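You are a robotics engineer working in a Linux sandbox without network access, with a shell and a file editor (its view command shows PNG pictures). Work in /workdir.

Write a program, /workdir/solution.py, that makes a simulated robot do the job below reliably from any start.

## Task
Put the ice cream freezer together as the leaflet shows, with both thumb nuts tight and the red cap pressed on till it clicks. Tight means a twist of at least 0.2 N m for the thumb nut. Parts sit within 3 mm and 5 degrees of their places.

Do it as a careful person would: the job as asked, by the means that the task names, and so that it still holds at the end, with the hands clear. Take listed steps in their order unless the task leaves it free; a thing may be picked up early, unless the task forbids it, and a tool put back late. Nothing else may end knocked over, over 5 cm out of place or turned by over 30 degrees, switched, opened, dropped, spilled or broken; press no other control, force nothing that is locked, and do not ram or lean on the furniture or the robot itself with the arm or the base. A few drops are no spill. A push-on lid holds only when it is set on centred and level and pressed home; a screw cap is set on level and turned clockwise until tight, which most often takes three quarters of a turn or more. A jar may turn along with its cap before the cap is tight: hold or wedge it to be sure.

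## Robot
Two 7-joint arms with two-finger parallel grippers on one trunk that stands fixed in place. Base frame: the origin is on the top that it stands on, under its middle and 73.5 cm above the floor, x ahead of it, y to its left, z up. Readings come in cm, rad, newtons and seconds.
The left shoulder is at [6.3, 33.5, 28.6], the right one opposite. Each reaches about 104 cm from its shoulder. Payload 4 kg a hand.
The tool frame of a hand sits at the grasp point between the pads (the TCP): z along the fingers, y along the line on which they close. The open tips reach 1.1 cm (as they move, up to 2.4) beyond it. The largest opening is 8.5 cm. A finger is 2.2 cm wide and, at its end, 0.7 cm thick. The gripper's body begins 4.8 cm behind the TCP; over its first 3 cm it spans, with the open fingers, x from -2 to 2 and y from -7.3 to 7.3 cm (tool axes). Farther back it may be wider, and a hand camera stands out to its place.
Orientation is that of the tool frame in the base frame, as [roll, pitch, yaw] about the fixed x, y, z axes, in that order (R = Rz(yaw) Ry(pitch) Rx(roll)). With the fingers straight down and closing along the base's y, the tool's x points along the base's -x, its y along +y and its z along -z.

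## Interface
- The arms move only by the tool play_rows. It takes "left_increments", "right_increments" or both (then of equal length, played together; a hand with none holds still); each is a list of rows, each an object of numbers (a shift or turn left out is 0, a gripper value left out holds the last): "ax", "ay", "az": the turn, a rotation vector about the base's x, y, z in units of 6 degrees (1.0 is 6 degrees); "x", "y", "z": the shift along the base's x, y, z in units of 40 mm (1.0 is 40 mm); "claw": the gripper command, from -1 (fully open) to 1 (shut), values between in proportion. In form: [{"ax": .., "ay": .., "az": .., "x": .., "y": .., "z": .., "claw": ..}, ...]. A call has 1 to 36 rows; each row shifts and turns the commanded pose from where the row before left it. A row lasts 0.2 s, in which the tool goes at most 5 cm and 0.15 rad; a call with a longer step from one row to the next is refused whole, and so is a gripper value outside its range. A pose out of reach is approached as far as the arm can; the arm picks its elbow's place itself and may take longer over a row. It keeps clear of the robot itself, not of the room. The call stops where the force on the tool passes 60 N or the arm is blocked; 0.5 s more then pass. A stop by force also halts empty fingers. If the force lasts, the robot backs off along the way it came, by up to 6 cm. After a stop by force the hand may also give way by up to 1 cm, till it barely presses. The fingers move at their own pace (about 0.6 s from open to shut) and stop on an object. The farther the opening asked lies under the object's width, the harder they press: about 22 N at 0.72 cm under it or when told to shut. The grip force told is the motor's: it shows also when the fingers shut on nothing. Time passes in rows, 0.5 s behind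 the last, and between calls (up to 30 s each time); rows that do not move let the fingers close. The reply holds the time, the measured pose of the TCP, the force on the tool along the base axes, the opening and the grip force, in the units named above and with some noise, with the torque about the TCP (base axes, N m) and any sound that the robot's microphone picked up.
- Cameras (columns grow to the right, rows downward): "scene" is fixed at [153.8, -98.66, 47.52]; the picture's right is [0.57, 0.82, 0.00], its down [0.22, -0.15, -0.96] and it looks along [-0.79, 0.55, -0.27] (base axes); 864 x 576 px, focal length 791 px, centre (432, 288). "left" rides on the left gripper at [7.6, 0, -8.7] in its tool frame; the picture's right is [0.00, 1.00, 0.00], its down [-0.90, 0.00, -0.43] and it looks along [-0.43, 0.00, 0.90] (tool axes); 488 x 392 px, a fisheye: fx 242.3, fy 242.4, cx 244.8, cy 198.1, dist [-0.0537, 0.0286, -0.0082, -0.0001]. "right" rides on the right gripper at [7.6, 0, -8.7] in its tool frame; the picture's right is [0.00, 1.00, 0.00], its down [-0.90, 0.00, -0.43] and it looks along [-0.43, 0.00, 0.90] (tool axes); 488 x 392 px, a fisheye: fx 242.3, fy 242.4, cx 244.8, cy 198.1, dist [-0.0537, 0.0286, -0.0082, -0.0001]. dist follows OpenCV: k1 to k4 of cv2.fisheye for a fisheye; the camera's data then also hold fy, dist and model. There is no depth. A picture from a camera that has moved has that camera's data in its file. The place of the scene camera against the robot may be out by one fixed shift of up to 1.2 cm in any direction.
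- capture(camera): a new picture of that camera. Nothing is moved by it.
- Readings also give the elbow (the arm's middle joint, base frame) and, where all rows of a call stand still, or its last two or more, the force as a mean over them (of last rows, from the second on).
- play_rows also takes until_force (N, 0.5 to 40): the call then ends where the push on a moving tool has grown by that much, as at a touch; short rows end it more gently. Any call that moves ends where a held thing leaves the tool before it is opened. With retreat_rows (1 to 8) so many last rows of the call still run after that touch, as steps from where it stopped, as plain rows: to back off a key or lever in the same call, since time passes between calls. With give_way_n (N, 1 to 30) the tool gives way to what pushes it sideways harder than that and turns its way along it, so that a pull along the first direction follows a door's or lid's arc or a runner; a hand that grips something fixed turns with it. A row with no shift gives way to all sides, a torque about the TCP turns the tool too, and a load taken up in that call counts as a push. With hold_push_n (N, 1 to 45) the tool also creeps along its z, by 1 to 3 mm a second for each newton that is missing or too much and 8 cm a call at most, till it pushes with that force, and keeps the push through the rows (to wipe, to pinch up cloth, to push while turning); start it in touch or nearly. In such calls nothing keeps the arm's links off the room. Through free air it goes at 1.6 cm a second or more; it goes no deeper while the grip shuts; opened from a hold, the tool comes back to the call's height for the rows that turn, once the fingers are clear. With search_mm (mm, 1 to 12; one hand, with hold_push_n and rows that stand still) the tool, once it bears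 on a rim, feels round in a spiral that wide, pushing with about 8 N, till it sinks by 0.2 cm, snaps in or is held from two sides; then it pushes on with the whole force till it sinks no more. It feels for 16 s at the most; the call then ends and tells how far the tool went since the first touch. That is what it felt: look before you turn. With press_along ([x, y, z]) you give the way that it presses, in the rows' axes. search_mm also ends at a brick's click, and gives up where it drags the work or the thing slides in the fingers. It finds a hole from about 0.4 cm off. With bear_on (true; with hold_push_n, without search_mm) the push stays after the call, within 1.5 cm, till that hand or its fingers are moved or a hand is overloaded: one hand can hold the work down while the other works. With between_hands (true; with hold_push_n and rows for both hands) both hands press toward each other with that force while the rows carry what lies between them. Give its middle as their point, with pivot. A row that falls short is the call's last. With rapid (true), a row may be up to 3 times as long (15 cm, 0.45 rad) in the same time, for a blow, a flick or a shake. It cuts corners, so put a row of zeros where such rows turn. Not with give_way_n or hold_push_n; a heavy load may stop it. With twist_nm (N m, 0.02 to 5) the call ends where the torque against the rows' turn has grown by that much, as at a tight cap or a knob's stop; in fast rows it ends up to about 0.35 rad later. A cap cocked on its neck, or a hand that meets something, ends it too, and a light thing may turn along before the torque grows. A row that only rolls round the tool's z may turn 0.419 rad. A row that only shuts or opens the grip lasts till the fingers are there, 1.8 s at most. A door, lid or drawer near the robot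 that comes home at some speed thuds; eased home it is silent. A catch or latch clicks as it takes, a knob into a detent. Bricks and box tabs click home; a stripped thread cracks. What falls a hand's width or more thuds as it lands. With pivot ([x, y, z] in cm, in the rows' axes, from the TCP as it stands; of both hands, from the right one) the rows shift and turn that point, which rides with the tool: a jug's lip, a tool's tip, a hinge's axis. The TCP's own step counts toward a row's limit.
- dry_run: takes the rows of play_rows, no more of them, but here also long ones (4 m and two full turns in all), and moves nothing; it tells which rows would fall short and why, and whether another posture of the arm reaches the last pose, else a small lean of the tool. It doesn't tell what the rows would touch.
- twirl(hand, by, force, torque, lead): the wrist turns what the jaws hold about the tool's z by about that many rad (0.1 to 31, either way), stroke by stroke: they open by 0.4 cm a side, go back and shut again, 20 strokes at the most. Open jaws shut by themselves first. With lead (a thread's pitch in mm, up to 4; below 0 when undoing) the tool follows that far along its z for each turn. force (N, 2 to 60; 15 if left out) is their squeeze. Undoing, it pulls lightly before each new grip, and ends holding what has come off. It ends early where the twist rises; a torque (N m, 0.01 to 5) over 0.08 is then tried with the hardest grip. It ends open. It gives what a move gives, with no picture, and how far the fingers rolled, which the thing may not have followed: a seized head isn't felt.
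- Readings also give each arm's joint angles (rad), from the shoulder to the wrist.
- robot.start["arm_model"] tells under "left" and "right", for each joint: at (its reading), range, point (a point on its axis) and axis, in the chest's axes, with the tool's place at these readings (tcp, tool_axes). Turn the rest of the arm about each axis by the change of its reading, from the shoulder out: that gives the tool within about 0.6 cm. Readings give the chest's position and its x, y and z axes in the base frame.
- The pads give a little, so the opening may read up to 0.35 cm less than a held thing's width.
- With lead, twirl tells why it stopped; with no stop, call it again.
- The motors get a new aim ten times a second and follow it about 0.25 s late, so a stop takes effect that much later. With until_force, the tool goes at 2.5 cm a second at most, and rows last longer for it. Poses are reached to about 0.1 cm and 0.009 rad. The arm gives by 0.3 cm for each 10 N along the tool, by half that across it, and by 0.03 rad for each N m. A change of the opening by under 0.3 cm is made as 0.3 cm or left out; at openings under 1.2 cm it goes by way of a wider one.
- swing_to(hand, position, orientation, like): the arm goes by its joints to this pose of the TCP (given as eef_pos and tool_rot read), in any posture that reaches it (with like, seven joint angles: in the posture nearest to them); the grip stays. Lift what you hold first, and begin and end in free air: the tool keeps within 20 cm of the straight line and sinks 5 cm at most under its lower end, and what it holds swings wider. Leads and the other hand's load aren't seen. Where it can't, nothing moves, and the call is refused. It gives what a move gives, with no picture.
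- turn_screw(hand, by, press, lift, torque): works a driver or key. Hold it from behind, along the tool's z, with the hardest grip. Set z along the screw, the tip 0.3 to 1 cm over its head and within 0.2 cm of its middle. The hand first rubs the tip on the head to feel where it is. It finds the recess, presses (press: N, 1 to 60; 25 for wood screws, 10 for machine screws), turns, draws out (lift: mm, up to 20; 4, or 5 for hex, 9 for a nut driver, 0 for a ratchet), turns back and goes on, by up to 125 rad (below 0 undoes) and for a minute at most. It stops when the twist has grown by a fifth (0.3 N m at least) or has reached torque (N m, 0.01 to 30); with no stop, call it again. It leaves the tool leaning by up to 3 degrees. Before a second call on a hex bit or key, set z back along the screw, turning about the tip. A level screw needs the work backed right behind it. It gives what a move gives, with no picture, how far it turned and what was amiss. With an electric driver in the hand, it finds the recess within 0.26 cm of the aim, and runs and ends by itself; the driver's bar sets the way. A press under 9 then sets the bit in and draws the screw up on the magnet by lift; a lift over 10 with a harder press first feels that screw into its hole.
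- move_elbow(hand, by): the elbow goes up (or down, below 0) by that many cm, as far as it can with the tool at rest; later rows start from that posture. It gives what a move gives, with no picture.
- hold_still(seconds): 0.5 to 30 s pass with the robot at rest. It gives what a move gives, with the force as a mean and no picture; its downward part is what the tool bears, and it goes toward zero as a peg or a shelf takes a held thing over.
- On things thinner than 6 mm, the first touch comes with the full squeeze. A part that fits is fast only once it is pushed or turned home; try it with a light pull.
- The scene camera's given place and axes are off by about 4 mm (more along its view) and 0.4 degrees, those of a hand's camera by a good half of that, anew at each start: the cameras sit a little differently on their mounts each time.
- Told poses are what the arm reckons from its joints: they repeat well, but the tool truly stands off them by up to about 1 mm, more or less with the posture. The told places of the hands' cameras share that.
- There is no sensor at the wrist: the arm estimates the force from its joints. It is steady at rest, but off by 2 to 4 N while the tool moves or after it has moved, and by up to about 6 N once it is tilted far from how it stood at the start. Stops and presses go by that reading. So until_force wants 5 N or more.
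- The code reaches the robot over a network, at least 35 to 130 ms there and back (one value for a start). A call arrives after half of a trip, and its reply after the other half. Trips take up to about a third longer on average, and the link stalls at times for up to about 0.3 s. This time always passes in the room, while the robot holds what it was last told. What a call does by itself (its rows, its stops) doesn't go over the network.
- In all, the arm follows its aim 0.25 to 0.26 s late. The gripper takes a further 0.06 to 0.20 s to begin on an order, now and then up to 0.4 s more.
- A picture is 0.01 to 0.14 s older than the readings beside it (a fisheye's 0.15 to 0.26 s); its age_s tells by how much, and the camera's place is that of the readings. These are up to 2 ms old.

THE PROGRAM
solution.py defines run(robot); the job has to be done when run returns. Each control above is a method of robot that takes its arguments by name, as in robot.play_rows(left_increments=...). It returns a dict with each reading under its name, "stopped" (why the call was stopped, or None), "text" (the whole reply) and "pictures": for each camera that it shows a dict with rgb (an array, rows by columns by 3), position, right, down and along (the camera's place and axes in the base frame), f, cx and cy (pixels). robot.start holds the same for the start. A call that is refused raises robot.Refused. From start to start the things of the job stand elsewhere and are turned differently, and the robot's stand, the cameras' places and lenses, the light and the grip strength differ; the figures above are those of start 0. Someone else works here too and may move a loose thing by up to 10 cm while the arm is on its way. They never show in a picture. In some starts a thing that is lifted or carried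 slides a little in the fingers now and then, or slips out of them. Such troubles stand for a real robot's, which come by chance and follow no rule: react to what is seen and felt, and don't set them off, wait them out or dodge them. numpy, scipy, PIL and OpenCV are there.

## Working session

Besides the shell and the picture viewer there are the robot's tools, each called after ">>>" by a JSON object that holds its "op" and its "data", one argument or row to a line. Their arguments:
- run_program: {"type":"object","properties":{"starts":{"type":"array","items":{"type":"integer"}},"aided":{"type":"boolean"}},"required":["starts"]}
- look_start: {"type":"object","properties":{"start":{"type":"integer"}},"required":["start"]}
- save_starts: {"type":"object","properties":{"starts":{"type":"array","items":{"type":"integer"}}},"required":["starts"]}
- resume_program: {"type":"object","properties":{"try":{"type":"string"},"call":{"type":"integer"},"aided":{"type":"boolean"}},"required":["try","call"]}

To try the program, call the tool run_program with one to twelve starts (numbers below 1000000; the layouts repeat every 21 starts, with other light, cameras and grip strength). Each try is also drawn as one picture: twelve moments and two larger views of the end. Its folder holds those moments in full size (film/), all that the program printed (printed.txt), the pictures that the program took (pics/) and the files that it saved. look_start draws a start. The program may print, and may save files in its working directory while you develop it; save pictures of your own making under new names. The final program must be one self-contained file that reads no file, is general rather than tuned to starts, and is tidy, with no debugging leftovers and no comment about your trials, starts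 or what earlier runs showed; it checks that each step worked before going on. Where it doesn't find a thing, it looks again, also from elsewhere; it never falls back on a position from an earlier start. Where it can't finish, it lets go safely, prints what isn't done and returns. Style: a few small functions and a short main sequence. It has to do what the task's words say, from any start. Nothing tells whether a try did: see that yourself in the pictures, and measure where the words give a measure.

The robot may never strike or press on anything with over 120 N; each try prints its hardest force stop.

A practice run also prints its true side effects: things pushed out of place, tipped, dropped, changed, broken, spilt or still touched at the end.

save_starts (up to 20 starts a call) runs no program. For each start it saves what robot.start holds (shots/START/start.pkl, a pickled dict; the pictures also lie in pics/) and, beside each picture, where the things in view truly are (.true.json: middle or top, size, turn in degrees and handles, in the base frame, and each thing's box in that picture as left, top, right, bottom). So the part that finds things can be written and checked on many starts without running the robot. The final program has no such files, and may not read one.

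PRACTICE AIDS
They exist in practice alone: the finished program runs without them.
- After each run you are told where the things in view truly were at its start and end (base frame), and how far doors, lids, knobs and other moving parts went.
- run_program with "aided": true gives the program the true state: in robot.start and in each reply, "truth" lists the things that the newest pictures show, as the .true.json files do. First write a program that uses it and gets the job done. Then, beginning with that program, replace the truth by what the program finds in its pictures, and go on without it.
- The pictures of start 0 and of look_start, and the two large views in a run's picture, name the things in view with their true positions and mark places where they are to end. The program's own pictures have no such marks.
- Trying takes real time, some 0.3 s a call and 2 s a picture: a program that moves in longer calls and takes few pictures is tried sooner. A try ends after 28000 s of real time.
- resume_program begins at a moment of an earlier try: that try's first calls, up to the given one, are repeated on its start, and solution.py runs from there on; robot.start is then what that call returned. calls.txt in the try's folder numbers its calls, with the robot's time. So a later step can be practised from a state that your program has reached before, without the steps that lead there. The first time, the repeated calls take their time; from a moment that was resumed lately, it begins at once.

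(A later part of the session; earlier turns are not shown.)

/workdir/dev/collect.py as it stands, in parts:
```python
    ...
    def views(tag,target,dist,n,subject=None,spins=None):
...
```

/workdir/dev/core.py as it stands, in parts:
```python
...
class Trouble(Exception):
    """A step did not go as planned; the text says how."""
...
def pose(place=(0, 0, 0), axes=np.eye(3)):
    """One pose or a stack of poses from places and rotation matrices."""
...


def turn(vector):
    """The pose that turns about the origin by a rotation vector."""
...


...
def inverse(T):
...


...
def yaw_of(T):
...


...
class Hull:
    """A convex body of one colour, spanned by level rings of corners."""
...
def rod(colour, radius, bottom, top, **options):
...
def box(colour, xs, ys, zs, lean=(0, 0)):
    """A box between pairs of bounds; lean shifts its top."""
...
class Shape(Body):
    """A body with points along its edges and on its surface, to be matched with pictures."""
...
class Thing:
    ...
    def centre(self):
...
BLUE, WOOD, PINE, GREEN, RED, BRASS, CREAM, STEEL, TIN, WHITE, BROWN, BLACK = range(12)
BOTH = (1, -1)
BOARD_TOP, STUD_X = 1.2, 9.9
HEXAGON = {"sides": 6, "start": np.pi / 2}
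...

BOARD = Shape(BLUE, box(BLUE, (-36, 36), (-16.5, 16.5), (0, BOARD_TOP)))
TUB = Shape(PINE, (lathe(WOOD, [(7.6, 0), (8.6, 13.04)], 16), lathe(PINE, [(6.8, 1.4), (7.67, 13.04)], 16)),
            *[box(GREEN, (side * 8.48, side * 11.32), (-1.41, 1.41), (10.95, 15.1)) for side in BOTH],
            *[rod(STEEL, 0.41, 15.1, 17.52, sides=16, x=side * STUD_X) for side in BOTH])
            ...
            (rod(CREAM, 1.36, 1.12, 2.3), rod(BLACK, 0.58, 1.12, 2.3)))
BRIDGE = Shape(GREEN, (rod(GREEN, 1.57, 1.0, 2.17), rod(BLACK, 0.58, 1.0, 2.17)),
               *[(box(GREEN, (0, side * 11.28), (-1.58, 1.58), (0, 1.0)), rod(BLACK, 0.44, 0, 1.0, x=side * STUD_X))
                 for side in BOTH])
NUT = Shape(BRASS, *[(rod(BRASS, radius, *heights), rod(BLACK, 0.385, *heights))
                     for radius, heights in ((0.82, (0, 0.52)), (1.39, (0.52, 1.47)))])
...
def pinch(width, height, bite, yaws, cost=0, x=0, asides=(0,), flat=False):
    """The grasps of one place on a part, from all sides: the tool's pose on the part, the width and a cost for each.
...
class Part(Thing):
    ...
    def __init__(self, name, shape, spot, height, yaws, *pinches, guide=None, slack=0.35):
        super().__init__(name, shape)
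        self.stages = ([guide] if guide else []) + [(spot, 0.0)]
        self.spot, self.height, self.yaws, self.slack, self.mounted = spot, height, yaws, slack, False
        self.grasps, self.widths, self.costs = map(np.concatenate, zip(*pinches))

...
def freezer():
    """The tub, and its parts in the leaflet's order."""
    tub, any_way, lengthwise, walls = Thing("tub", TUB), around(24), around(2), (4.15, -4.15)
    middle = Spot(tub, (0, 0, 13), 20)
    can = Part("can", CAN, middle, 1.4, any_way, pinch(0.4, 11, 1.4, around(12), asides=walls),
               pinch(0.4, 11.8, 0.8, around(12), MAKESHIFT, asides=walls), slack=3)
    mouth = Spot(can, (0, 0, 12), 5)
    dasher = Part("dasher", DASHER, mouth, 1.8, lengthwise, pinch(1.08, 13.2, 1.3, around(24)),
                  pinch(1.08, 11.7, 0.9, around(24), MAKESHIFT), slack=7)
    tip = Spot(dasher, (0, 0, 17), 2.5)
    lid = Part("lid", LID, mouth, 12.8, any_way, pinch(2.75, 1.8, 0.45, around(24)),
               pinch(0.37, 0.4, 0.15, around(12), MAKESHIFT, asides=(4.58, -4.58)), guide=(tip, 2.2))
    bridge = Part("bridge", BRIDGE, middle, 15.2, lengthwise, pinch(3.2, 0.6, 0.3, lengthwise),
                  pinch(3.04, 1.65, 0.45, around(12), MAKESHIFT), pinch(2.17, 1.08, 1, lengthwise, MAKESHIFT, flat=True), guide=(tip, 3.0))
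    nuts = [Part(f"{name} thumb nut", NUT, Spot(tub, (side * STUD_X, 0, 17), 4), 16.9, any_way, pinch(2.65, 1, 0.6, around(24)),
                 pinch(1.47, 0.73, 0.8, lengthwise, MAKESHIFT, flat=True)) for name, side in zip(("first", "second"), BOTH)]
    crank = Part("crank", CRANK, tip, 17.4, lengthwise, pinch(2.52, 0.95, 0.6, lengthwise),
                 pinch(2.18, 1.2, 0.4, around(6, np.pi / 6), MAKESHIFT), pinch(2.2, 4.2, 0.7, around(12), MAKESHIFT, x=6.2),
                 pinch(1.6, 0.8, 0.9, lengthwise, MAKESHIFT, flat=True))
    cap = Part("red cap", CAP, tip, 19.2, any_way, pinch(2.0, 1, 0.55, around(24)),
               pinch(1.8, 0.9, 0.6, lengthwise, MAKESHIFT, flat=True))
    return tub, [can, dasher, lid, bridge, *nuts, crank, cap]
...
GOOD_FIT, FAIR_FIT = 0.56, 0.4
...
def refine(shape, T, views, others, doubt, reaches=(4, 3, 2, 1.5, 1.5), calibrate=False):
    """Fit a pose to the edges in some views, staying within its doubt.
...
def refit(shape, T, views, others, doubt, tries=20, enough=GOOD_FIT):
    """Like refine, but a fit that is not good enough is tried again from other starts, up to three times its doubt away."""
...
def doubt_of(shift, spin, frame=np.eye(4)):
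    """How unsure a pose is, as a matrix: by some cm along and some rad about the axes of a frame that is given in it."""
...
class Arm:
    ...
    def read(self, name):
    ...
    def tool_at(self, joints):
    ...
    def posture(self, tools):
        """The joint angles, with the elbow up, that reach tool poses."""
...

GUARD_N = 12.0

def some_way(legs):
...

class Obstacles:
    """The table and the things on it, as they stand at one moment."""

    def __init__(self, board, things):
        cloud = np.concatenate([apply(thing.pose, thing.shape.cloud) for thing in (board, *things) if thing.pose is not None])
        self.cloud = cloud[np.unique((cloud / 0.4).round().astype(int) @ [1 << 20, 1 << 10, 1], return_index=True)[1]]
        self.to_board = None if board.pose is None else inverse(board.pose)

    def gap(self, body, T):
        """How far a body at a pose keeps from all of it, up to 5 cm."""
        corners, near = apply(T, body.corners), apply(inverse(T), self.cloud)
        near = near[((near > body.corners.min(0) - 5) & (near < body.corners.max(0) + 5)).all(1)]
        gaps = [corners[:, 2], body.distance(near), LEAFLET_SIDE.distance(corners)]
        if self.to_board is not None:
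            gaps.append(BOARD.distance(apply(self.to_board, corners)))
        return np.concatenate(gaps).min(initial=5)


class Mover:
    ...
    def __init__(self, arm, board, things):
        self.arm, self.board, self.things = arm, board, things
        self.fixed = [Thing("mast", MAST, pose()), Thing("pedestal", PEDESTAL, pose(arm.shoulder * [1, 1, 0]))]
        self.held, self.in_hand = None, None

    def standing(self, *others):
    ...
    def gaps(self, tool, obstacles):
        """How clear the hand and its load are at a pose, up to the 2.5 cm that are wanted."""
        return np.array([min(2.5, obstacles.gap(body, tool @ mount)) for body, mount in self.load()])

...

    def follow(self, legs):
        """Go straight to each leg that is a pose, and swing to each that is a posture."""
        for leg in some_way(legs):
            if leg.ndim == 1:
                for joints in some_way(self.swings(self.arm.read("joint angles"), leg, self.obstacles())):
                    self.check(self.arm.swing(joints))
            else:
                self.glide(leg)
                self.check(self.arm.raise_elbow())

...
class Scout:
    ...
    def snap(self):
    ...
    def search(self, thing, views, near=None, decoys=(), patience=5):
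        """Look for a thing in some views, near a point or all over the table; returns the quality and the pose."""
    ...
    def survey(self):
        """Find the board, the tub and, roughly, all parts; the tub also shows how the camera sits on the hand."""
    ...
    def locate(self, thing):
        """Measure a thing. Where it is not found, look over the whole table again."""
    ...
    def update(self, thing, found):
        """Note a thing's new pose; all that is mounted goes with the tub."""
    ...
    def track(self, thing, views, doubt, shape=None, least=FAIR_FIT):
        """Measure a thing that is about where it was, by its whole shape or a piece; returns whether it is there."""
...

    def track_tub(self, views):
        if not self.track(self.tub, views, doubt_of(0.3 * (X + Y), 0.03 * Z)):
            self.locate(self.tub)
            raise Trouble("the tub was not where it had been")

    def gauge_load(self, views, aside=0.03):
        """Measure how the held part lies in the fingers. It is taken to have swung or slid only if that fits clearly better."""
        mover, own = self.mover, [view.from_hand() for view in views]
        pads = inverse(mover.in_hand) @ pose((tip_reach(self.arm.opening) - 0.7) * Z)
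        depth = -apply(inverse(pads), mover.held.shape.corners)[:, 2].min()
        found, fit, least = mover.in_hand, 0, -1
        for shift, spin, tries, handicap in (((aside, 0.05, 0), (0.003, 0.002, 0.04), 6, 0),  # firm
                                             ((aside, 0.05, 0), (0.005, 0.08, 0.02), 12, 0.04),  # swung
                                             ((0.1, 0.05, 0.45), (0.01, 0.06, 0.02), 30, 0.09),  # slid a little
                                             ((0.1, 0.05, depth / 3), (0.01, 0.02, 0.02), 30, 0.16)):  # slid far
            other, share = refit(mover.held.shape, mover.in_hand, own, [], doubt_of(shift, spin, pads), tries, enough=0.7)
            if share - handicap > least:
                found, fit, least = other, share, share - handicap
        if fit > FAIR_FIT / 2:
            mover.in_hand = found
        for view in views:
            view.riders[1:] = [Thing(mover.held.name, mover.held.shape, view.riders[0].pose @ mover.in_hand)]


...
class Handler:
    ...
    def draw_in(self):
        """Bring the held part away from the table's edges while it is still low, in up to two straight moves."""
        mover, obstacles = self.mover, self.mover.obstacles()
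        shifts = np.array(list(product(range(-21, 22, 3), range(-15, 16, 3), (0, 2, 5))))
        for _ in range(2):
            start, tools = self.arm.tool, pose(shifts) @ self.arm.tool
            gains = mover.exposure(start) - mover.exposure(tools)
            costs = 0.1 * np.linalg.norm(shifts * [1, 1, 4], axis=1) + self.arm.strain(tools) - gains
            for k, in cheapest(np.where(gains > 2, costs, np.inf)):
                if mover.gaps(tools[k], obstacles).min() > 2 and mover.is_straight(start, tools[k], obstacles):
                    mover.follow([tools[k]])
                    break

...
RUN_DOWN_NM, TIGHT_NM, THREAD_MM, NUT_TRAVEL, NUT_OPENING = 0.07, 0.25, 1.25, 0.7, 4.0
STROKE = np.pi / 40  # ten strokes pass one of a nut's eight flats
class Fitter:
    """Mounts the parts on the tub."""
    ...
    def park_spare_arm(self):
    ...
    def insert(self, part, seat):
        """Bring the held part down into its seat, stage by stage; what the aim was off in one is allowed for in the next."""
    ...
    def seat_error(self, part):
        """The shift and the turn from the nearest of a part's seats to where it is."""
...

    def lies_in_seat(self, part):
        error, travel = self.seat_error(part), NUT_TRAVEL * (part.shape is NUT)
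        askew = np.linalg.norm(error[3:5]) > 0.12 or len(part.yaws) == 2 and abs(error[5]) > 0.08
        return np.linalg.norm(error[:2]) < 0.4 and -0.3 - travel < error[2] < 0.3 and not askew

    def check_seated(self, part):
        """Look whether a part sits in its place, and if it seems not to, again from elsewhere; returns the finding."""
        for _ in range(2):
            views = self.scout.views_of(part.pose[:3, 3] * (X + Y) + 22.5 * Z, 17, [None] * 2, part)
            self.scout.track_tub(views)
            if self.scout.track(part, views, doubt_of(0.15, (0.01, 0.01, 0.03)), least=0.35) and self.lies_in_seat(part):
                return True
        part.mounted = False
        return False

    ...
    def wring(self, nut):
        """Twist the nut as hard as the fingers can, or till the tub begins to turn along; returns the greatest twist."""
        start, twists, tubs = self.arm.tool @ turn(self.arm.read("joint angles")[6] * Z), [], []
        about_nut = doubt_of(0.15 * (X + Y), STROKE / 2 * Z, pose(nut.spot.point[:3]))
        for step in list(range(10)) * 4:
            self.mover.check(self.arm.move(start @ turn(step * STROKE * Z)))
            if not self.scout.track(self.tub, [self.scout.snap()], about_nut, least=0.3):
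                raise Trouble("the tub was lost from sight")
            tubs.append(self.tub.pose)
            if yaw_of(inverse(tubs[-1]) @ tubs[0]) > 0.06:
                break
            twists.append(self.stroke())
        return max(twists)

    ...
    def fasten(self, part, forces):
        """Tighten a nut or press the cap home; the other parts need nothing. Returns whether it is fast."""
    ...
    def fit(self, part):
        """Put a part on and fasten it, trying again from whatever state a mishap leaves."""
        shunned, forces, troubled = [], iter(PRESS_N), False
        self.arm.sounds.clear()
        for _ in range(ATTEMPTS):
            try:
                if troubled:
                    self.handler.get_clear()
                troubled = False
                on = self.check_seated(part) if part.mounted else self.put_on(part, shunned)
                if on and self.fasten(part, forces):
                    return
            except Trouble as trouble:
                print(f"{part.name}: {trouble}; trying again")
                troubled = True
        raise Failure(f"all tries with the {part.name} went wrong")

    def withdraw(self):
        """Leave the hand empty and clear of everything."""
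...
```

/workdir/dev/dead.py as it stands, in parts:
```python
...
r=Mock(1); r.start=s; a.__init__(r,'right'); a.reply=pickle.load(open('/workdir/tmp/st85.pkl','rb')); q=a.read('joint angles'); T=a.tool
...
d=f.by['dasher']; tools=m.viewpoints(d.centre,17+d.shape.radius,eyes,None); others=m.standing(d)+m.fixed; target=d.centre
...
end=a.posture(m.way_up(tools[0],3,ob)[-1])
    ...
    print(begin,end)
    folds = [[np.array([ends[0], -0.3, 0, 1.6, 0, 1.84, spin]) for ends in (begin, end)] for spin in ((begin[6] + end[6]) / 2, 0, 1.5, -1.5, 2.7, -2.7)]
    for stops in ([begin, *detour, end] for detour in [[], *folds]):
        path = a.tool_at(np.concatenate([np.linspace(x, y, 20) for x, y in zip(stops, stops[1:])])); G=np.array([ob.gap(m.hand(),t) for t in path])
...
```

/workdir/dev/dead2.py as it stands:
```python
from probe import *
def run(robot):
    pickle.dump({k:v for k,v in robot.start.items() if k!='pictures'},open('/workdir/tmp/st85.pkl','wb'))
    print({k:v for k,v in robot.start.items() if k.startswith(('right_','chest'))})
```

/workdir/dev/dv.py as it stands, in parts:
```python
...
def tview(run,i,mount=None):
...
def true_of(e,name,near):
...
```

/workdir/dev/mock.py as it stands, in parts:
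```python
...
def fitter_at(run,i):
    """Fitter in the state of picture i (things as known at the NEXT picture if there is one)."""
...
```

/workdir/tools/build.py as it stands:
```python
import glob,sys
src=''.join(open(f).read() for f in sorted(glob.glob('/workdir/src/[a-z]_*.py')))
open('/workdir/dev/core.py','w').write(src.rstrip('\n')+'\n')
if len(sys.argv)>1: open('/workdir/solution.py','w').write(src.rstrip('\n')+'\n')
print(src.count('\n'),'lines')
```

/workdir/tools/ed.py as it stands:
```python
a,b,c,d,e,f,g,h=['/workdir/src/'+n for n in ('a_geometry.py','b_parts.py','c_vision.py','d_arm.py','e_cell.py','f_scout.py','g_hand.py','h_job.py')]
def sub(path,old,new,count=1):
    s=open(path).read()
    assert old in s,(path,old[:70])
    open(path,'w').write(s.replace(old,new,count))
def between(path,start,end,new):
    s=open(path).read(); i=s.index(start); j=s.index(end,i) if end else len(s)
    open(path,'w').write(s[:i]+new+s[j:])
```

```bash
cd /workdir; python - <<'E'
import sys; sys.path.insert(0,'tools')
from ed import *
between(e,"GUARD_N = 12.0","class Obstacles",'''GUARD_N, CLEARANCE, LEAST_CLEARANCE = 12.0, 2.5, 1.3


''')
sub(e,"        self.held, self.in_hand = None, None\n","        self.held, self.in_hand, self.clearance = None, None, CLEARANCE\n")
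sub(e,'''up to the 2.5 cm that are wanted."""
        return np.array([min(2.5, obstacles''','''up to the clearance that is wanted."""
        return np.array([min(self.clearance, obstacles''')
sub(e,'''        folds = [[np.array([ends[0], -0.3, 0, 1.6, 0, 1.84, spin]) for ends in (begin, end)]
''','''        pans = self.arm.posture(self.arm.tool_at(begin))[0], end[0]
        folds = [[np.array([pan, -0.3, 0, 1.6, 0, 1.84, spin]) for pan in pans]
''')
sub(e,'''    def follow(self, legs):''','''    def some_way(self, legs):
        """The legs of a way if there is one; if not, the next plans may pass things more closely."""
        if legs is None:
            self.clearance = max(self.clearance - 0.4, LEAST_CLEARANCE)
            raise Trouble("there is no free way for the arm")
        return legs

    def follow(self, legs):''')
sub(e,"in some_way(legs)","in self.some_way(legs)"); sub(e,"in some_way(self.swings","in self.some_way(self.swings")
sub(g,"obstacles).min() > 2 and","obstacles).min() > mover.clearance - 0.5 and")
sub(h,"        self.arm.sounds.clear()\n","        self.arm.sounds, self.mover.clearance = [], CLEARANCE\n")
between(h,"    def lies_in_seat","    def check_seated",'''    def is_threaded(self, part):
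        """Whether a part is a nut that has gone down its stud; beside the stud it would lie farther off."""
        error = self.seat_error(part)
        return part.shape is NUT and np.linalg.norm(error[:2]) < 1.2 and -0.4 - NUT_TRAVEL < error[2] < -0.25

    def lies_in_seat(self, part):
        error = self.seat_error(part)
        askew = np.linalg.norm(error[3:5]) > 0.12 or len(part.yaws) == 2 and abs(error[5]) > 0.08
        return self.is_threaded(part) or np.linalg.norm(error[:2]) < 0.4 and abs(error[2]) < 0.3 and not askew

''')
E
python tools/build.py; cd dev; python dead.py 2>&1 | sed -n 3,5p; cat dv.py; cd ..; python - <<'E'
import glob,re,numpy as np
R=[]
for f in sorted(glob.glob('runs/057_start*/log.txt')):
    for l in open(f):
        m=re.search(r'track (True|False) fit ([\d.]+)/(\d+) p(\d+) tub .* yaw ([-\d.]+) \| err \[\s*(\S+)\s+(\S+).*true tilt \S+ yaw ([-\d.]+)',l)
        if m: R.append((f[14:16],int(m[4]),float(m[2]),int(m[3]),(float(m[5])-float(m[8])+90)%180-90,float(m[6]),float(m[7])))
A=np.array([r[2:] for r in R]); print(len(A),np.percentile(A[:,0],[1,10,50,90]),np.percentile(abs(A[:,2]),[50,90,99]))
print([(r[0],r[1],r[2],r[3],round(r[4],1)) for r in R if abs(r[4])>1.3])
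E
```

```text
1519 lines
0 [  7. -12.  16.] [ 1.   0.5  0.   2.1 -0.3  1.2  0.8] route True up 1 down 2 True True
1 [ 14. -12.  13.] [ 1.   0.3  0.   2.2 -0.2  0.9  1.5] route True up 1 down 2 True True
2 [  3. -14.  21.] [ 1.1  0.3  0.   2.2 -0.4  1.3 -0.1] route True up 1 down 2 True True
from core import *
from collect import from_truth
import pickle,glob,time
np.set_printoptions(precision=2,suppress=True,linewidth=170)
def load(s):
    D=pickle.load(open(f'/workdir/data/{s}.pkl','rb')); mount=pose(); V=[]
    for p in D['shots']:
        v=View(p,[Thing('hand',gripper_body(round(4*p['opening'])/4),p['tool'])],mount); v.p=p; v.tag=p['tag']; V.append(v)
    return V,D['truth'],mount
def draw(v,pairs,centre,half,out=300,others=()):
    c=v.project(np.asarray(centre,float)[None])[0]; sc=out/(2*half)
    M=np.array([[sc,0,out/2-sc*c[0]],[0,sc,out/2-sc*c[1]]])
    im=cv2.warpAffine(v.p['rgb'],M,(out,out),flags=cv2.INTER_CUBIC)
    for sh,T in pairs:
        i,w=outline(sh,T,v,others)
        for (x,y),s in zip(v.project(sh.edge[i],T)*sc+M[:,2],w):
            if abs(x)<5000 and abs(y)<5000: cv2.circle(im,(int(round(x)),int(round(y))),1 if sc>7 else 0,(255,0,255) if s==1 else (0,255,255),-1)
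    return im
def fitpic(v,sh,T,out=240,others=(),text=''):
    c=apply(T,sh.middle[None])[0]; im=draw(v,[(sh,T)],c,1.25*sh.radius*242/np.linalg.norm(c-v.eye)+3,out,others)
    cv2.putText(im,text,(3,12),0,0.4,(255,255,0),1); return im
def sheet(ims,cols,path='/workdir/tmp/a.png'):
    ims=list(ims)
    while len(ims)%cols: ims.append(np.zeros_like(ims[0]))
    cv2.imwrite(path,np.vstack([np.hstack(ims[i:i+cols]) for i in range(0,len(ims),cols)])[...,::-1])
STARTS=sorted(int(f.split('/')[-1][:-4]) for f in glob.glob('/workdir/data/*.pkl'))
NAMES={'tub':'pine','can':'cream can','dasher':'dasher','lid':'can lid','bridge':'top bridge','crank':'freezer crank','red cap':'crank cap','board':'blue'}
SHAPE={'tub':TUB,'can':CAN,'dasher':DASHER,'lid':LID,'bridge':BRIDGE,'crank':CRANK,'red cap':CAP,'board':BOARD,'first thumb nut':NUT,'second thumb nut':NUT}
_T={}
def trace(run):
    if run not in _T: _T[run]=pickle.load(open(f'/workdir/runs/{run}/trace.pkl','rb'))
    return _T[run]
def tview(run,i,mount=None):
    e=trace(run)[i]; p=dict(e['pic'],rgb=cv2.imdecode(e['jpg'],1)); riders=[Thing('hand',gripper_body(round(4*e['opening'])/4),e['tool'])]
    if e['held']: riders.append(Thing(e['held'],SHAPE[e['held']],e['tool']@e['in_hand']))
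    v=View(p,riders,trace(run)[-1]['mount'] if mount is None else mount); v.p=p; v.e=e; return v
def true_of(e,name,near):
    ts=[t for t in e['truth'] if t['name'].startswith(NAMES.get(name,'thumb'))]
    return min(ts,key=lambda t:np.linalg.norm(np.subtract(near,t['centre']))) if ts else None
631 [0.509 0.63  0.72  0.82 ] [0.3 0.6 0.9]
[('68', 165, 0.41, 21, -4.2), ('68', 167, 0.68, 1, -3.6), ('68', 169, 0.64, 1, -2.9)]
```

```bash
cd /workdir/dev; cat > retub.py <<'E'
from mock import *
import re,sys
rng=np.random.default_rng(0); D=doubt_of(0.3*(X+Y),0.03*Z); out=[]
def wide(T,views,others): return refine(TUB,T,views,others,D,(8,6,4,3,2,1.5,1.5))
def multi(T,views,others): return max((refine(TUB,T@turn(a*Z),views,others,D) for a in (0,-0.05,0.05,-0.1,0.1)),key=lambda r:r[1])
def three(T,views,others): return max((wide(T@turn(a*Z),views,others) for a in (0,-0.08,0.08)),key=lambda r:r[1])
S=[lambda T,v,o: refit(TUB,T,v,o,D),wide,multi,three,lambda T,v,o: refit(TUB,T,v,o,D,tries=10,enough=1)]
for run in sys.argv[1:]:
    run='057_start'+run; L=open(f'/workdir/runs/{run}/log.txt').read().splitlines(); prev=None; ps=[]
    for j,l in enumerate(L):
        m=re.search(r'track True fit ([\d.]+)/(\d+) p(\d+) tub',l)
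        if m and not re.search(r'p\d+ tub',L[j+1]) and 'wring' not in L[j+1]: ps.append(int(m[3]))
    for i in ([167,169] if run.endswith('68') else [])+ps[3::3]:
        f=fitter_at(run,i); views=[tview(run,i-1),tview(run,i)]; t=true_of(views[1].e,'tub',(0,0,0))
        if t is None: continue
        yaw=np.radians(t['yaw']); T=f.tub.pose
        if not (run.endswith('68') and i in (167,169)):
            p=pose((rng.choice((-9.9,9.9,0)),0,0)); T=T@p@turn(rng.choice((-1,1))*rng.uniform(0.04,0.09)*Z)@inverse(p)
        others=f.scout.others(f.tub); row=[]
        for o in others:
            if o.pose is not None and np.linalg.norm((o.centre-f.tub.centre)[:2])<11 and o.centre[2]>7: o.pose=T@inverse(f.tub.pose)@o.pose
        ts=[]
        for s in S:
            t0=time.time(); R,fit=s(T,views,others); row.append((np.degrees(yaw_of(R)-yaw)+90)%180-90); ts.append(time.time()-t0)
        out.append(row)
        if np.abs(row).max()>1.3: print(run[-2:],i,np.round(row,1),flush=True)
print(len(out),(np.abs(out)>1.3).sum(0),np.round(ts,1))
E
export OMP_NUM_THREADS=1; (python retub.py 68 66 76 78 79 > /tmp/t1.txt & python retub.py 80 81 82 83 84 86 > /tmp/t2.txt; wait); cat /tmp/t1.txt /tmp/t2.txt
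```

```text
68 167 [-3.6 -2.9 -0.4 -0.2 -0.3]
68 169 [-2.9 -2.3 -0.4 -0.3 -0.3]
68 29 [ 2.6  1.1 -0.5 -0.5 -0.5]
68 50 [-2.5 -3.6 -6.7 -0.2 -2.2]
68 60 [ 3.   3.4  1.2 -0.  -0.2]
68 107 [1.1 4.4 4.8 4.4 0.5]
68 167 [-3.6 -2.9 -0.4 -0.2 -0.3]
66 34 [1.6 5.3 5.2 5.3 1.5]
66 55 [ 1.5 -0.1 -4.8 -0.1 -0.2]
66 102 [ 2.1  1.  -0.  -0.1 -0.1]
66 128 [ 3.2  4.1  1.3  4.1 -0.5]
66 139 [-4.2 -1.6 -4.1 -0.5 -2.5]
76 34 [-0.1 -0.2 -2.1 -0.2 -0.1]
76 50 [ 1.3  5.1  4.8  5.1 -0.3]
76 60 [ 3.3  4.1 -3.1 -1.7 -0.2]
76 85 [-0.1  5.1  4.9  5.1 -0.1]
76 106 [ 3.2  4.8  0.5 -1.3  2.7]
78 32 [-0.1 -5.1  0.4  0.2 -0.1]
78 54 [0.3 2.2 0.2 0.  0.3]
78 65 [ 0.1 -5.3 -5.2 -5.3  0.1]
78 112 [3.4 3.6 3.8 3.6 0.5]
78 181 [ 2.2  2.2 -0.  -0.2  0.1]
78 206 [ 1.9  1.6 -0.1 -0.8 -0.2]
79 29 [ 0.1 -4.6  0.3  0.2  0.1]
79 58 [ 0.  -3.4  0.3  1.9 -5. ]
79 74 [ 0.1 -3.8 -3.9 -3.8 -7.1]
79 93 [-0.1  4.2 10.7 -0.1 -0.1]
79 116 [ 2.1  0.9 -0.2 -0.3 -0.2]
31 [18 23 14 11  6] [0.  0.  0.2 0.1 0.5]
80 29 [0.4 3.3 0.4 0.3 0.4]
80 58 [-2.1 -3.8 -3.5  0.3 -1.8]
80 111 [1.8 4.7 4.7 4.7 0.2]
80 142 [ 1.3  2.6 -2.8  2.6  2.5]
80 189 [-0.1  5.3  5.   0.4 -0.1]
81 29 [ 0.1  1.  -2.5  0.   0.2]
81 45 [2.6 2.1 0.3 0.  0.4]
81 57 [ 0.2  5.6 -2.1  2.7  0.2]
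81 80 [-4.7 -0.5 -4.4 -0.5 -0.5]
81 117 [ 0.2  5.4  0.5  5.4 -0.1]
82 34 [ 0.5  2.9  3.3 -2.3  0.1]
82 64 [0.8 5.4 5.3 5.4 1.6]
82 73 [-0.6  3.7  3.9  3.7 -0.6]
82 93 [0.4 3.3 0.4 0.4 0.4]
82 117 [-0.7 -3.2  0.5  0.5 -0.7]
83 34 [-0.9 -5.4 -5.4 -5.4 -4.9]
83 55 [-0.2  2.9 -3.2 -0.8 -1.2]
83 68 [0.6 2.3 0.6 0.6 0.6]
83 98 [2.6 1.4 0.5 0.5 0.5]
83 130 [-3.6 -2.5  0.2  0.1 -1.6]
83 141 [-0.  -3.8 -5.1 -3.8 -5.4]
84 29 [ 0.  -5.2 -4.8 -5.2 -5.4]
84 57 [-0.2  0.6  2.5  0.6 -0.2]
84 68 [ 1.4 -0.1 -0.4 -0.1 -0.1]
84 99 [-2.8 -2.3 -0.5  0.4 -0.5]
84 148 [-4.1 -3.6 -0.3 -0.5 -2.2]
84 159 [-1.9 -0.7 -0.7 -0.7 -0.7]
86 39 [-0.5 -2.3 -2.9  0.1 -0.5]
86 74 [-3.3 -2.7 -0.6 -0.3 -0.5]
86 85 [-3.5 -5.   0.6 -0.2 -1.9]
86 112 [ 0.5 -3.9  0.5  0.5  0.5]
86 155 [-4.  -0.9 -3.3 -0.2 -3.9]
86 175 [ 1.4  5.2  5.1 -0.4  1.2]
36 [14 27 18 10 10] [0.4 0.1 0.2 0.2 0.6]
```

```bash
cd /workdir; sed -n '/^class Solid/,$p' src/a_geometry.py; sed -n '/^def outline/,/^def refine/p' src/c_vision.py; grep -n "_FIT\b.*=" src/*.py | head -3
```

```text
def outline(shape, T, view, others):
    """Which edge points of a shape a view shows, and how much each counts: the contour most."""
    eye = apply(inverse(T), view.eye[None])[0]
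    left, right = (shape.faces * unit(eye - shape.edge)).sum(2)
    chosen = np.flatnonzero((left * right < 0) | (shape.sharp & (np.minimum(left, right) > 0.15)))
    chosen = chosen[view.shows(view.project(shape.edge[chosen], T))]
    points = shape.edge[chosen] + 0.04 * unit(shape.faces[:, chosen].sum(0))
    hidden = shape.hides(points, eye)
    for other in (*view.riders, *others):
        hidden |= other.hides(apply(T, points), view.eye)
    chosen = chosen[~hidden]
    return chosen, np.where((left * right)[chosen] < 0, 1, 0.3)


def edge_misfit(shape, T, view, chosen, reach):
    """The picture's edges against the shape's: offsets in pixels, clearness, and their change with a nudge of T."""
    points = shape.edge[chosen]
    pixels = view.project(points, T)
    slopes = np.stack([view.project(points + 0.01 * axis, T) - pixels for axis in np.eye(3)], 1) / 0.01
    across = unit(np.einsum("nk,nkd->nd", shape.tangent[chosen], slopes))[:, ::-1] * [1, -1]
    by_shift = np.einsum("nkd,nd->nk", slopes, across)
    return *view.nearest_edges(pixels, across, reach), np.hstack([by_shift, np.cross(points, by_shift)])


def refine(shape, T, views, others, doubt, reaches=(4, 3, 2, 1.5, 1.5), calibrate=False):
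src/c_vision.py:3:GOOD_FIT, FAIR_FIT = 0.56, 0.4
```

```bash
cd /workdir; sed -n '75,265p' src/a_geometry.py
```

```text
    return np.arctan2(T[..., 1, 0], T[..., 0, 0])


def level(T):
    """The pose turned upright by the shortest way."""
    axis = unit(np.cross(T[:3, 2], Z) + 1e-9 * T[:3, 0])
    return pose(T[:3, 3], (turn(axis * tilt_of(T)) @ T)[:3, :3])


def line(start, end, count):
    """Poses along the straight way from one pose to another."""
    share = np.linspace(0, 1, count)[:, None]
    axes = (turn(share * step_of(end @ inverse(start))[3:]) @ start)[:, :3, :3]
    return pose(start[:3, 3] + share * (end - start)[:3, 3], axes)


def around(count, start=0.0):
    return start + 2 * np.pi * np.arange(count) / count


def cheapest(costs):
    """The indices of the finite costs, the lowest first."""
    order = np.argsort(costs, axis=None)[:np.isfinite(costs).sum()]
    return zip(*np.unravel_index(order, costs.shape))


def spread_out(points, count):
    """An order of points in which each of the first ones lies as far as can be from those before it."""
    first, gaps = [], np.full(len(points), np.inf)
    for _ in range(count):
        first.append(gaps.argmax())
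        gaps = np.minimum(gaps, np.linalg.norm(points - points[first[-1]], axis=1))
    return np.concatenate([first, np.flatnonzero(gaps)])


# ---------------------------------------------------------------- shapes

SAMPLES = 150
SIDES = np.array([(np.sqrt(1 - z * z) * np.cos(2.4 * k), np.sqrt(1 - z * z) * np.sin(2.4 * k), z)
                  for k, z in enumerate(np.linspace(-0.997, 0.997, 300))])


class Hull:
    """A convex body of one colour, spanned by level rings of corners."""

    def __init__(self, colour, rings):
        rings = np.array(rings, float)
        ends = np.broadcast_to(rings[[0, -1]].mean(1, keepdims=True), (2,) + rings.shape[1:])
        self.colour, self.grid = colour, np.concatenate([ends[:1], rings, ends[1:]])
        self.beside = np.roll(self.grid, -1, 1)
        self.normals = unit(np.cross(self.beside[1:] - self.grid[:-1], self.grid[1:] - self.beside[:-1]))
        planes = np.dstack([self.normals, -(self.normals * self.grid[1:]).sum(2)]).reshape(-1, 4)
        self.planes = np.unique(planes.round(5), axis=0)

    def distance(self, points):
        return (points @ self.planes[:, :3].T + self.planes[:, 3]).max(-1)

    def crossing(self, starts, ways):
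        """Where rays enter and leave the body; they miss it if they leave first."""
        slope = ways @ self.planes[:, :3].T + 1e-9
        at = -(starts @ self.planes[:, :3].T + self.planes[:, 3]) / slope
        return np.where(slope < 0, at, 0).max(1), np.where(slope > 0, at, np.inf).min(1)

    def edges(self, facing=1):
        """Each edge's two ends and the normals of its two faces; a bore's walls face inward."""
        normals = self.normals.copy()
        normals[1:-1] *= facing
        rims = self.grid[1:-1], self.beside[1:-1], normals[:-1], normals[1:]
        ribs = self.grid[1:-2], self.grid[2:-1], np.roll(normals, 1, 1)[1:-1], normals[1:-1]
        return np.concatenate([np.stack(kind, 2).reshape(-1, 4, 3) for kind in (rims, ribs)])

    def scatter(self, density, rng):
        """Points strewn evenly over the surface, and their normals."""
        a, b, c, d = self.grid[:-1], self.beside[:-1], self.beside[1:], self.grid[1:]
        corners = np.concatenate([np.stack(three, 2).reshape(-1, 3, 3) for three in ((a, b, c), (a, c, d))])
        area = np.linalg.norm(np.cross(*(corners[:, 1:] - corners[:, :1]).swapaxes(0, 1)), axis=1).cumsum() / 2
        chosen = np.searchsorted(area, np.arange(0.5, area[-1] * density) / density)
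        points = np.einsum("nk,nkd->nd", rng.dirichlet([1, 1, 1], len(chosen)), corners[chosen])
        return points, np.tile(self.normals.reshape(-1, 3), (2, 1))[chosen]


def lathe(colour, profile, sides=32, x=0.0, start=0.0):
    """A round or many-sided hull from (radius, height) pairs."""
    return Hull(colour, [[(x + r * np.cos(a), r * np.sin(a), z) for a in around(sides, start)] for r, z in profile])


def rod(colour, radius, bottom, top, **options):
    return lathe(colour, [(radius, bottom), (radius, top)], **options)


def box(colour, xs, ys, zs, lean=(0, 0)):
    """A box between pairs of bounds; lean shifts its top."""
    (x0, x1), (y0, y1) = sorted(xs), sorted(ys)
    ring = np.array([(x0, y0, 0), (x1, y0, 0), (x1, y1, 0), (x0, y1, 0)])
    return Hull(colour, [ring + (0, 0, zs[0]), ring + (*lean, zs[1])])


class Body:
    """Convex solids, each given as a Hull or as a pair of a Hull and its bore."""

    def __init__(self, *solids):
        self.solids = [solid if isinstance(solid, tuple) else (solid, None) for solid in solids]
        self.corners = np.concatenate([hull.grid[1:-1].reshape(-1, 3) for hull, _ in self.solids])
        self.middle = (self.corners.min(0) + self.corners.max(0)) / 2
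        self.radius = np.linalg.norm(self.corners - self.middle, axis=1).max()

    def distance(self, points):
        """How far points lie outside the material, at least; below zero inside it."""
        return np.min([np.maximum(hull.distance(points), -bore.distance(points)) if bore else hull.distance(points)
                       for hull, bore in self.solids], axis=0)

    def hides(self, points, eye):
        """Which points the body hides from an eye."""
        hidden = np.zeros(len(points), bool)
        for hull, bore in self.solids:
            enter, leave = hull.crossing(points, eye - points)
            hit = enter < np.minimum(leave, 1)
            if bore:
                free_from, free_to = bore.crossing(points, eye - points)
                hit &= (free_from > enter + 1e-4) | (free_to < np.minimum(leave, 1) - 1e-4)
            hidden |= hit
        return hidden


class Shape(Body):
    """A body with points along its edges and on its surface, to be matched with pictures."""

    def __init__(self, main_colour, *solids):
        super().__init__(*solids)
        self.main_colour = main_colour
        self._trace_edges(spacing=np.clip(self.radius / 35, 0.1, 0.6))
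        self._cover_surface(density=np.clip(150 / self.radius ** 2, 0.3, 30))
        self.cloud = np.concatenate([self.skin, self.edge[self.sharp]])

    def _trace_edges(self, spacing):
        edges = np.concatenate([body.edges(facing) for hull, bore in self.solids
                                for body, facing in ((hull, 1), (bore, -1)) if body])
        counts = np.ceil(np.linalg.norm(edges[:, 1] - edges[:, 0], axis=1) / spacing).astype(int)
        share = np.concatenate([(np.arange(n) + 0.5) / n for n in counts])[:, None]
        start, end, left, right = np.repeat(edges, counts, axis=0).swapaxes(0, 1)
        points = start + share * (end - start)
        bare = self.distance(points + 0.04 * unit(left + right)) > 0
        self.edge, self.tangent = points[bare], unit(end - start)[bare]
        self.faces = np.stack([left, right])[:, bare]
        self.sharp = (left * right).sum(1)[bare] < 0.8

    def _cover_surface(self, density):
        rng, rows = np.random.default_rng(0), []
        for hull, bore in self.solids:
            for body, facing in ((hull, 1), (bore, -1)) if bore else ((hull, 1),):
                points, normals = body.scatter(density, rng)
                rows.append(np.column_stack([points, facing * normals, np.full(len(points), body.colour)]))
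        rows = rng.permutation(np.concatenate(rows))
        outside, inside = (self.distance(rows[:, :3] + side * rows[:, 3:6]) for side in (0.02, -0.02))
        rows = rows[(outside > 0) & (inside < 0)]
        rows = rows[spread_out(rows[:, :6] * [1, 1, 1, *[0.3] * 3], SAMPLES)]
        self.skin, self.normal, self.colour = rows[:, :3], rows[:, 3:6], rows[:, 6].astype(int)
        self.area = len(rows) / density

    def near(self, point, radius):
        """The same shape with only its edges near a point."""
        part, kept = copy(self), np.linalg.norm(self.edge - point, axis=1) < radius
        part.edge, part.tangent, part.faces, part.sharp = self.edge[kept], self.tangent[kept], self.faces[:, kept], self.sharp[kept]
        return part

    @cached_property
    def seen(self):
        """How much of each of the first surface points shows toward each of the SIDES."""
        points, normals = self.skin[:SAMPLES], self.normal[:SAMPLES]
        return np.array([(normals * unit(eye - points)).sum(1).clip(0) * ~self.hides(points + 0.02 * normals, eye)
                         for eye in self.middle + (20 + self.radius) * SIDES])


class Thing:
    """A shape with a name and a pose; the pose is None while it has not been found."""

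    def __init__(self, name, shape, place=None):
        self.name, self.shape, self.pose = name, shape, place

    @property
    def centre(self):
        return self.pose[:3] @ np.append(self.shape.middle, 1)

    def hides(self, points, eye):
        local = apply(inverse(self.pose), np.vstack([points, eye]))
        aside = np.cross(unit(local[:-1] - local[-1]), self.shape.middle - local[-1])
        hidden = np.linalg.norm(aside, axis=1) < self.shape.radius
        hidden[hidden] = self.shape.hides(local[:-1][hidden], local[-1])
        return hidden
```

```bash
cd /workdir/dev; cat > retub.py <<'E'
from mock import *
import re,sys
rng=np.random.default_rng(0); D=doubt_of(0.3*(X+Y),0.03*Z); out=[]
def lifted(h,z):
    return h and Hull(h.colour,h.grid[1:-1]+z*Z)
BT=Shape(PINE,*TUB.solids,*[(lifted(a,15.2),lifted(b,15.2)) for a,b in BRIDGE.solids])
UP=pose(15.2*Z)
def A(T,v,o,enough=GOOD_FIT,tries=20):
    o2=[x for x in o if x.name!='bridge']; B,fit=refit(BRIDGE,T@UP,v,o2,doubt_of(0.3*(X+Y),0.04*Z),tries,enough); return B@inverse(UP),fit
def B(T,v,o,enough=GOOD_FIT,tries=20): return refit(BT,T,v,[x for x in o if x.name!='bridge'],D,tries,enough)
S=[lambda T,v,o: refit(TUB,T,v,o,D),A,lambda T,v,o:A(T,v,o,0.7),lambda T,v,o:A(T,v,o,1),B,lambda T,v,o:B(T,v,o,0.7),lambda T,v,o:B(T,v,o,1)]
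for run in sys.argv[1:]:
    run='057_start'+run; L=open(f'/workdir/runs/{run}/log.txt').read().splitlines(); ps=[]; on=False
    for j,l in enumerate(L):
        on|='> fit first' in l
        m=re.search(r'track True fit ([\d.]+)/(\d+) p(\d+) tub',l)
        if m and on: ps.append((int(m[3]),1 if re.search(r'p\d+ tub',L[j+1]) or 'wring' in L[j+1] else 2))
    for i,n in ([(165,1),(167,2),(169,2)] if run.endswith('68') else [])+[p for p in ps if p[1]==2][::2]+[p for p in ps if p[1]==1][::8]:
        f=fitter_at(run,i); views=[tview(run,i-1),tview(run,i)][-n:]; t=true_of(views[-1].e,'tub',(0,0,0))
        if t is None: continue
        yaw=np.radians(t['yaw']); T=f.tub.pose
        if not (run.endswith('68') and i in (165,167,169)):
            p=pose((rng.choice((-9.9,9.9,0)),0,0)); T=T@p@turn(rng.choice((-1,1))*rng.uniform(0.04,0.09)*Z)@inverse(p)
        others=f.scout.others(f.tub); row=[]
        for o in others:
            if o.pose is not None and np.linalg.norm((o.centre-f.tub.centre)[:2])<11 and o.centre[2]>7: o.pose=T@inverse(f.tub.pose)@o.pose
        ts=[];fs=[];ds=[]
        for s in S:
            t0=time.time(); R,fit=s(T,views,others); row.append((np.degrees(yaw_of(R)-yaw)+90)%180-90); ts.append(time.time()-t0); fs.append(fit); ds.append(np.linalg.norm(R[:2,3]-t['centre'][:2]))
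        out.append([row,ds,ts,fs])
        if np.abs(row[1:]).max()>1.3: print(run[-2:],i,n,np.round(row,1),np.round(fs,2),flush=True)
out=np.array(out); print(len(out),(np.abs(out[:,0])>1.3).sum(0),(out[:,1]>0.3).sum(0),out[:,2].mean(0).round(1),np.percentile(out[:,3],[10,50],axis=0))
E
export OMP_NUM_THREADS=1; (python retub.py 68 66 76 78 79 > /tmp/t1.txt & python retub.py 80 81 82 83 84 86 > /tmp/t2.txt; wait); cat /tmp/t1.txt /tmp/t2.txt | tail -50
```

```text
68 105 2 [-1.1  0.4  0.4  0.4 -1.7  0.3  1. ] [0.72 0.66 0.66 0.66 0.6  0.71 0.77]
68 147 1 [-0.2  1.3  1.3  1.3 -0.2 -0.2 -0.2] [0.75 0.43 0.43 0.43 0.72 0.72 0.71]
66 128 2 [-4.7 -4.7 -4.7 -4.7 -4.2 -4.2 -4.2] [0.59 0.18 0.18 0.18 0.38 0.38 0.38]
66 82 1 [-1.9 -1.7 -1.7 -1.7 -0.9 -0.1 -0.1] [0.59 0.31 0.31 0.31 0.63 0.7  0.7 ]
76 87 2 [-2.2 -0.4 -0.4 -0.4 -2.1 -0.3 -0.3] [0.75 0.59 0.59 0.59 0.63 0.75 0.75]
78 114 2 [-0.1 -5.2 -5.2 -5.2 -1.9 -1.9 -1.9] [0.65 0.16 0.16 0.16 0.35 0.35 0.35]
78 133 1 [-0.4  4.7  4.7  4.7  0.   0.   0. ] [0.7  0.17 0.17 0.17 0.23 0.23 0.23]
78 141 1 [-4.3 -5.6 -5.6 -5.6 -3.5 -3.5 -3.5] [0.38 0.13 0.13 0.13 0.13 0.13 0.13]
78 149 1 [ 0.4 -0.4 -0.4 -0.4  4.7  4.7  4.7] [0.55 0.37 0.37 0.37 0.31 0.31 0.31]
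79 95 2 [-0.8  0.1  0.1  0.1 -2.5  0.1  0.1] [0.72 0.68 0.68 0.68 0.57 0.78 0.78]
63 [25  6  6  6  7  4  4] [ 0 17 17 17  1  1  1] [0.2 0.4 0.6 0.6 0.4 0.7 1. ] [[0.56 0.37 0.37 0.37 0.5  0.5  0.5 ]
 [0.63 0.55 0.55 0.55 0.62 0.65 0.65]]
81 106 2 [-0.1  1.2  1.2  1.2  6.9  6.9  6.9] [0.79 0.39 0.39 0.39 0.33 0.33 0.33]
81 86 1 [-4.3 -9.2 -9.2 -9.2 -3.4 -3.4 -3.4] [0.43 0.13 0.13 0.13 0.19 0.19 0.19]
84 99 1 [3.1 4.  4.  4.  0.7 0.7 0.7] [0.64 0.22 0.22 0.22 0.33 0.33 0.33]
84 109 1 [-4.1 -4.4 -4.4 -4.4 -2.5 -2.5 -2.5] [0.41 0.17 0.17 0.17 0.15 0.15 0.15]
86 164 2 [-3.7 -1.8 -1.8 -1.8 -3.3 -3.3 -3.3] [0.28 0.26 0.26 0.26 0.24 0.24 0.24]
86 112 1 [1.4 0.6 0.6 0.6 1.6 0.2 0.3] [0.7  0.46 0.46 0.46 0.58 0.71 0.72]
58 [27  4  4  4  5  4  4] [ 1 15 13 13  3  3  3] [0.2 0.5 0.7 0.7 0.5 1.1 1.2] [[0.56 0.36 0.36 0.36 0.53 0.53 0.53]
 [0.65 0.53 0.53 0.53 0.62 0.64 0.64]]
```

```bash
cd /workdir; python - <<'E'
import sys; sys.path.insert(0,'tools')
from ed import *
sub(b,'''BOARD = Shape(''','''def bridge_at(foot):
    hub, bar = (foot + 1, foot + 2.17), (foot, foot + 1)
    arms = [(box(GREEN, (0, side * 11.28), (-1.58, 1.58), bar), rod(BLACK, 0.44, *bar, x=side * STUD_X)) for side in BOTH]
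    return [(rod(GREEN, 1.57, *hub), rod(BLACK, 0.58, *hub)), *arms]


BOARD = Shape(''')
between(b,"BRIDGE = Shape(","NUT = Shape",'''BRIDGE = Shape(GREEN, *bridge_at(0))
BRIDGED_TUB = Shape(PINE, *TUB.solids, *bridge_at(BRIDGE_FOOT))
''')
sub(b,"BOARD_TOP, STUD_X = 1.2, 9.9","BOARD_TOP, STUD_X, BRIDGE_FOOT = 1.2, 9.9, 15.2")
sub(b,'middle, 15.2, lengthwise, pinch(3.2','middle, BRIDGE_FOOT, lengthwise, pinch(3.2')
sub(b,'''        self.spot, self.height, self.yaws, self.slack, self.mounted = spot, height, yaws, slack, False
''','''        self.spot, self.height, self.yaws, self.slack = spot, height, yaws, slack
        self.mounted = self.done = False
''')
between(f,"    def track_tub","    def gauge_load",'''    def sees_tub(self, views, doubt):
        """Like track, for the tub. Once the bridge is on, it is measured along, as it shows best how the tub is turned."""
        others = [thing for thing in self.others(self.tub) if not (thing.shape is BRIDGE and thing.done)]
        if others == self.others(self.tub):
            return self.track(self.tub, views, doubt)
        found, fit = refit(BRIDGED_TUB, self.tub.pose, views, others, doubt, enough=0.7)
        if fit > FAIR_FIT:
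            self.update(self.tub, found)
        return fit > FAIR_FIT

    def track_tub(self, views):
        if not self.sees_tub(views, doubt_of(0.3 * (X + Y), 0.03 * Z)):
            self.locate(self.tub)
            raise Trouble("the tub was not where it had been")

''')
sub(h,"if not self.scout.track(self.tub, [self.scout.snap()], about_nut, least=0.3):","if not self.scout.sees_tub([self.scout.snap()], about_nut):")
sub(h,"about_nut = doubt_of(0.15 * (X + Y), STROKE / 2 * Z,","about_nut = doubt_of(0.3 * (X + Y), STROKE / 2 * Z,")
sub(h,'''                if on and self.fasten(part, forces):
                    return
''','''                part.done = on and self.fasten(part, forces)
                if part.done:
                    return
''')
between(h,"def run(robot)",None,'''def run(robot):
    fitter = Fitter(robot)
    try:
        fitter.park_spare_arm()
        fitter.scout.survey()
        for part in fitter.parts:
            fitter.fit(part)
        print("The freezer is put together.")
    except (Failure, Trouble) as reason:
        print(f"Stopped, as {reason}. Not fitted: {', '.join(part.name for part in fitter.parts if not part.done)}.")
    fitter.withdraw()
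''')
E
python tools/build.py; cd dev; cat > retub2.py <<'E'
from mock import *
import re,sys,core
D=doubt_of(0.3*(X+Y),0.03*Z); out=[]
for run in sys.argv[1:]:
    run='057_start'+run; L=open(f'/workdir/runs/{run}/log.txt').read().splitlines(); ps=[]; on=False
    for j,l in enumerate(L):
        on|='> fit first' in l
        m=re.search(r'track True fit ([\d.]+)/(\d+) p(\d+) tub',l)
        if m and on: ps.append((int(m[3]),1 if re.search(r'p\d+ tub',L[j+1]) or 'wring' in L[j+1] else 2))
    for i,n in [p for p in ps if p[1]==2]+[p for p in ps if p[1]==1][::2]:
        f=fitter_at(run,i); views=[tview(run,i-1),tview(run,i)][-n:]; t=true_of(views[-1].e,'tub',(0,0,0))
        if t is None: continue
        row=[n]; others=f.scout.others(f.tub)
        for R,fit in (refit(TUB,f.tub.pose,views,others,D),refit(BRIDGED_TUB,f.tub.pose,views,[o for o in others if o.shape is not BRIDGE],D,enough=0.7)):
            row+=[abs((np.degrees(yaw_of(R))-t['yaw']+90)%180-90),np.linalg.norm(R[:2,3]-t['centre'][:2]),fit]
        out.append(row)
        if row[4]>1.3 or row[5]>0.25 or row[6]<0.45: print(run[-2:],i,np.round(row,2),flush=True)
out=np.array(out)
for n in (1,2): print(n,(out[:,0]==n).sum(),np.percentile(out[out[:,0]==n,1:],[0,5,50,95,100],axis=0))
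E
export OMP_NUM_THREADS=1; (python retub2.py 68 66 76 78 79 > /tmp/t1.txt & python retub2.py 80 81 82 83 84 86 > /tmp/t2.txt; wait); cat /tmp/t1.txt /tmp/t2.txt | tail -50
```

```text
1534 lines
1 120 [[0.   0.01 0.58 0.   0.01 0.51]
 [0.03 0.05 0.61 0.02 0.04 0.57]
 [0.33 0.13 0.7  0.33 0.14 0.65]
 [0.78 0.2  0.8  0.8  0.21 0.75]
 [1.01 0.21 0.83 1.04 0.23 0.78]]
2 52 [[0.01 0.   0.64 0.   0.01 0.6 ]
 [0.03 0.02 0.69 0.03 0.03 0.62]
 [0.2  0.09 0.81 0.25 0.08 0.74]
 [0.65 0.15 0.86 0.7  0.16 0.81]
 [3.63 0.17 0.87 0.88 0.19 0.83]]
1 84 [[0.01 0.01 0.6  0.   0.   0.53]
 [0.04 0.02 0.63 0.02 0.02 0.56]
 [0.3  0.07 0.71 0.27 0.08 0.63]
 [0.62 0.17 0.79 0.73 0.17 0.71]
 [0.94 0.19 0.82 1.09 0.2  0.76]]
2 66 [[0.01 0.01 0.68 0.02 0.01 0.61]
 [0.04 0.02 0.72 0.05 0.01 0.62]
 [0.34 0.08 0.79 0.31 0.09 0.7 ]
 [0.61 0.16 0.85 0.75 0.17 0.76]
 [0.76 0.19 0.88 0.93 0.19 0.81]]
```

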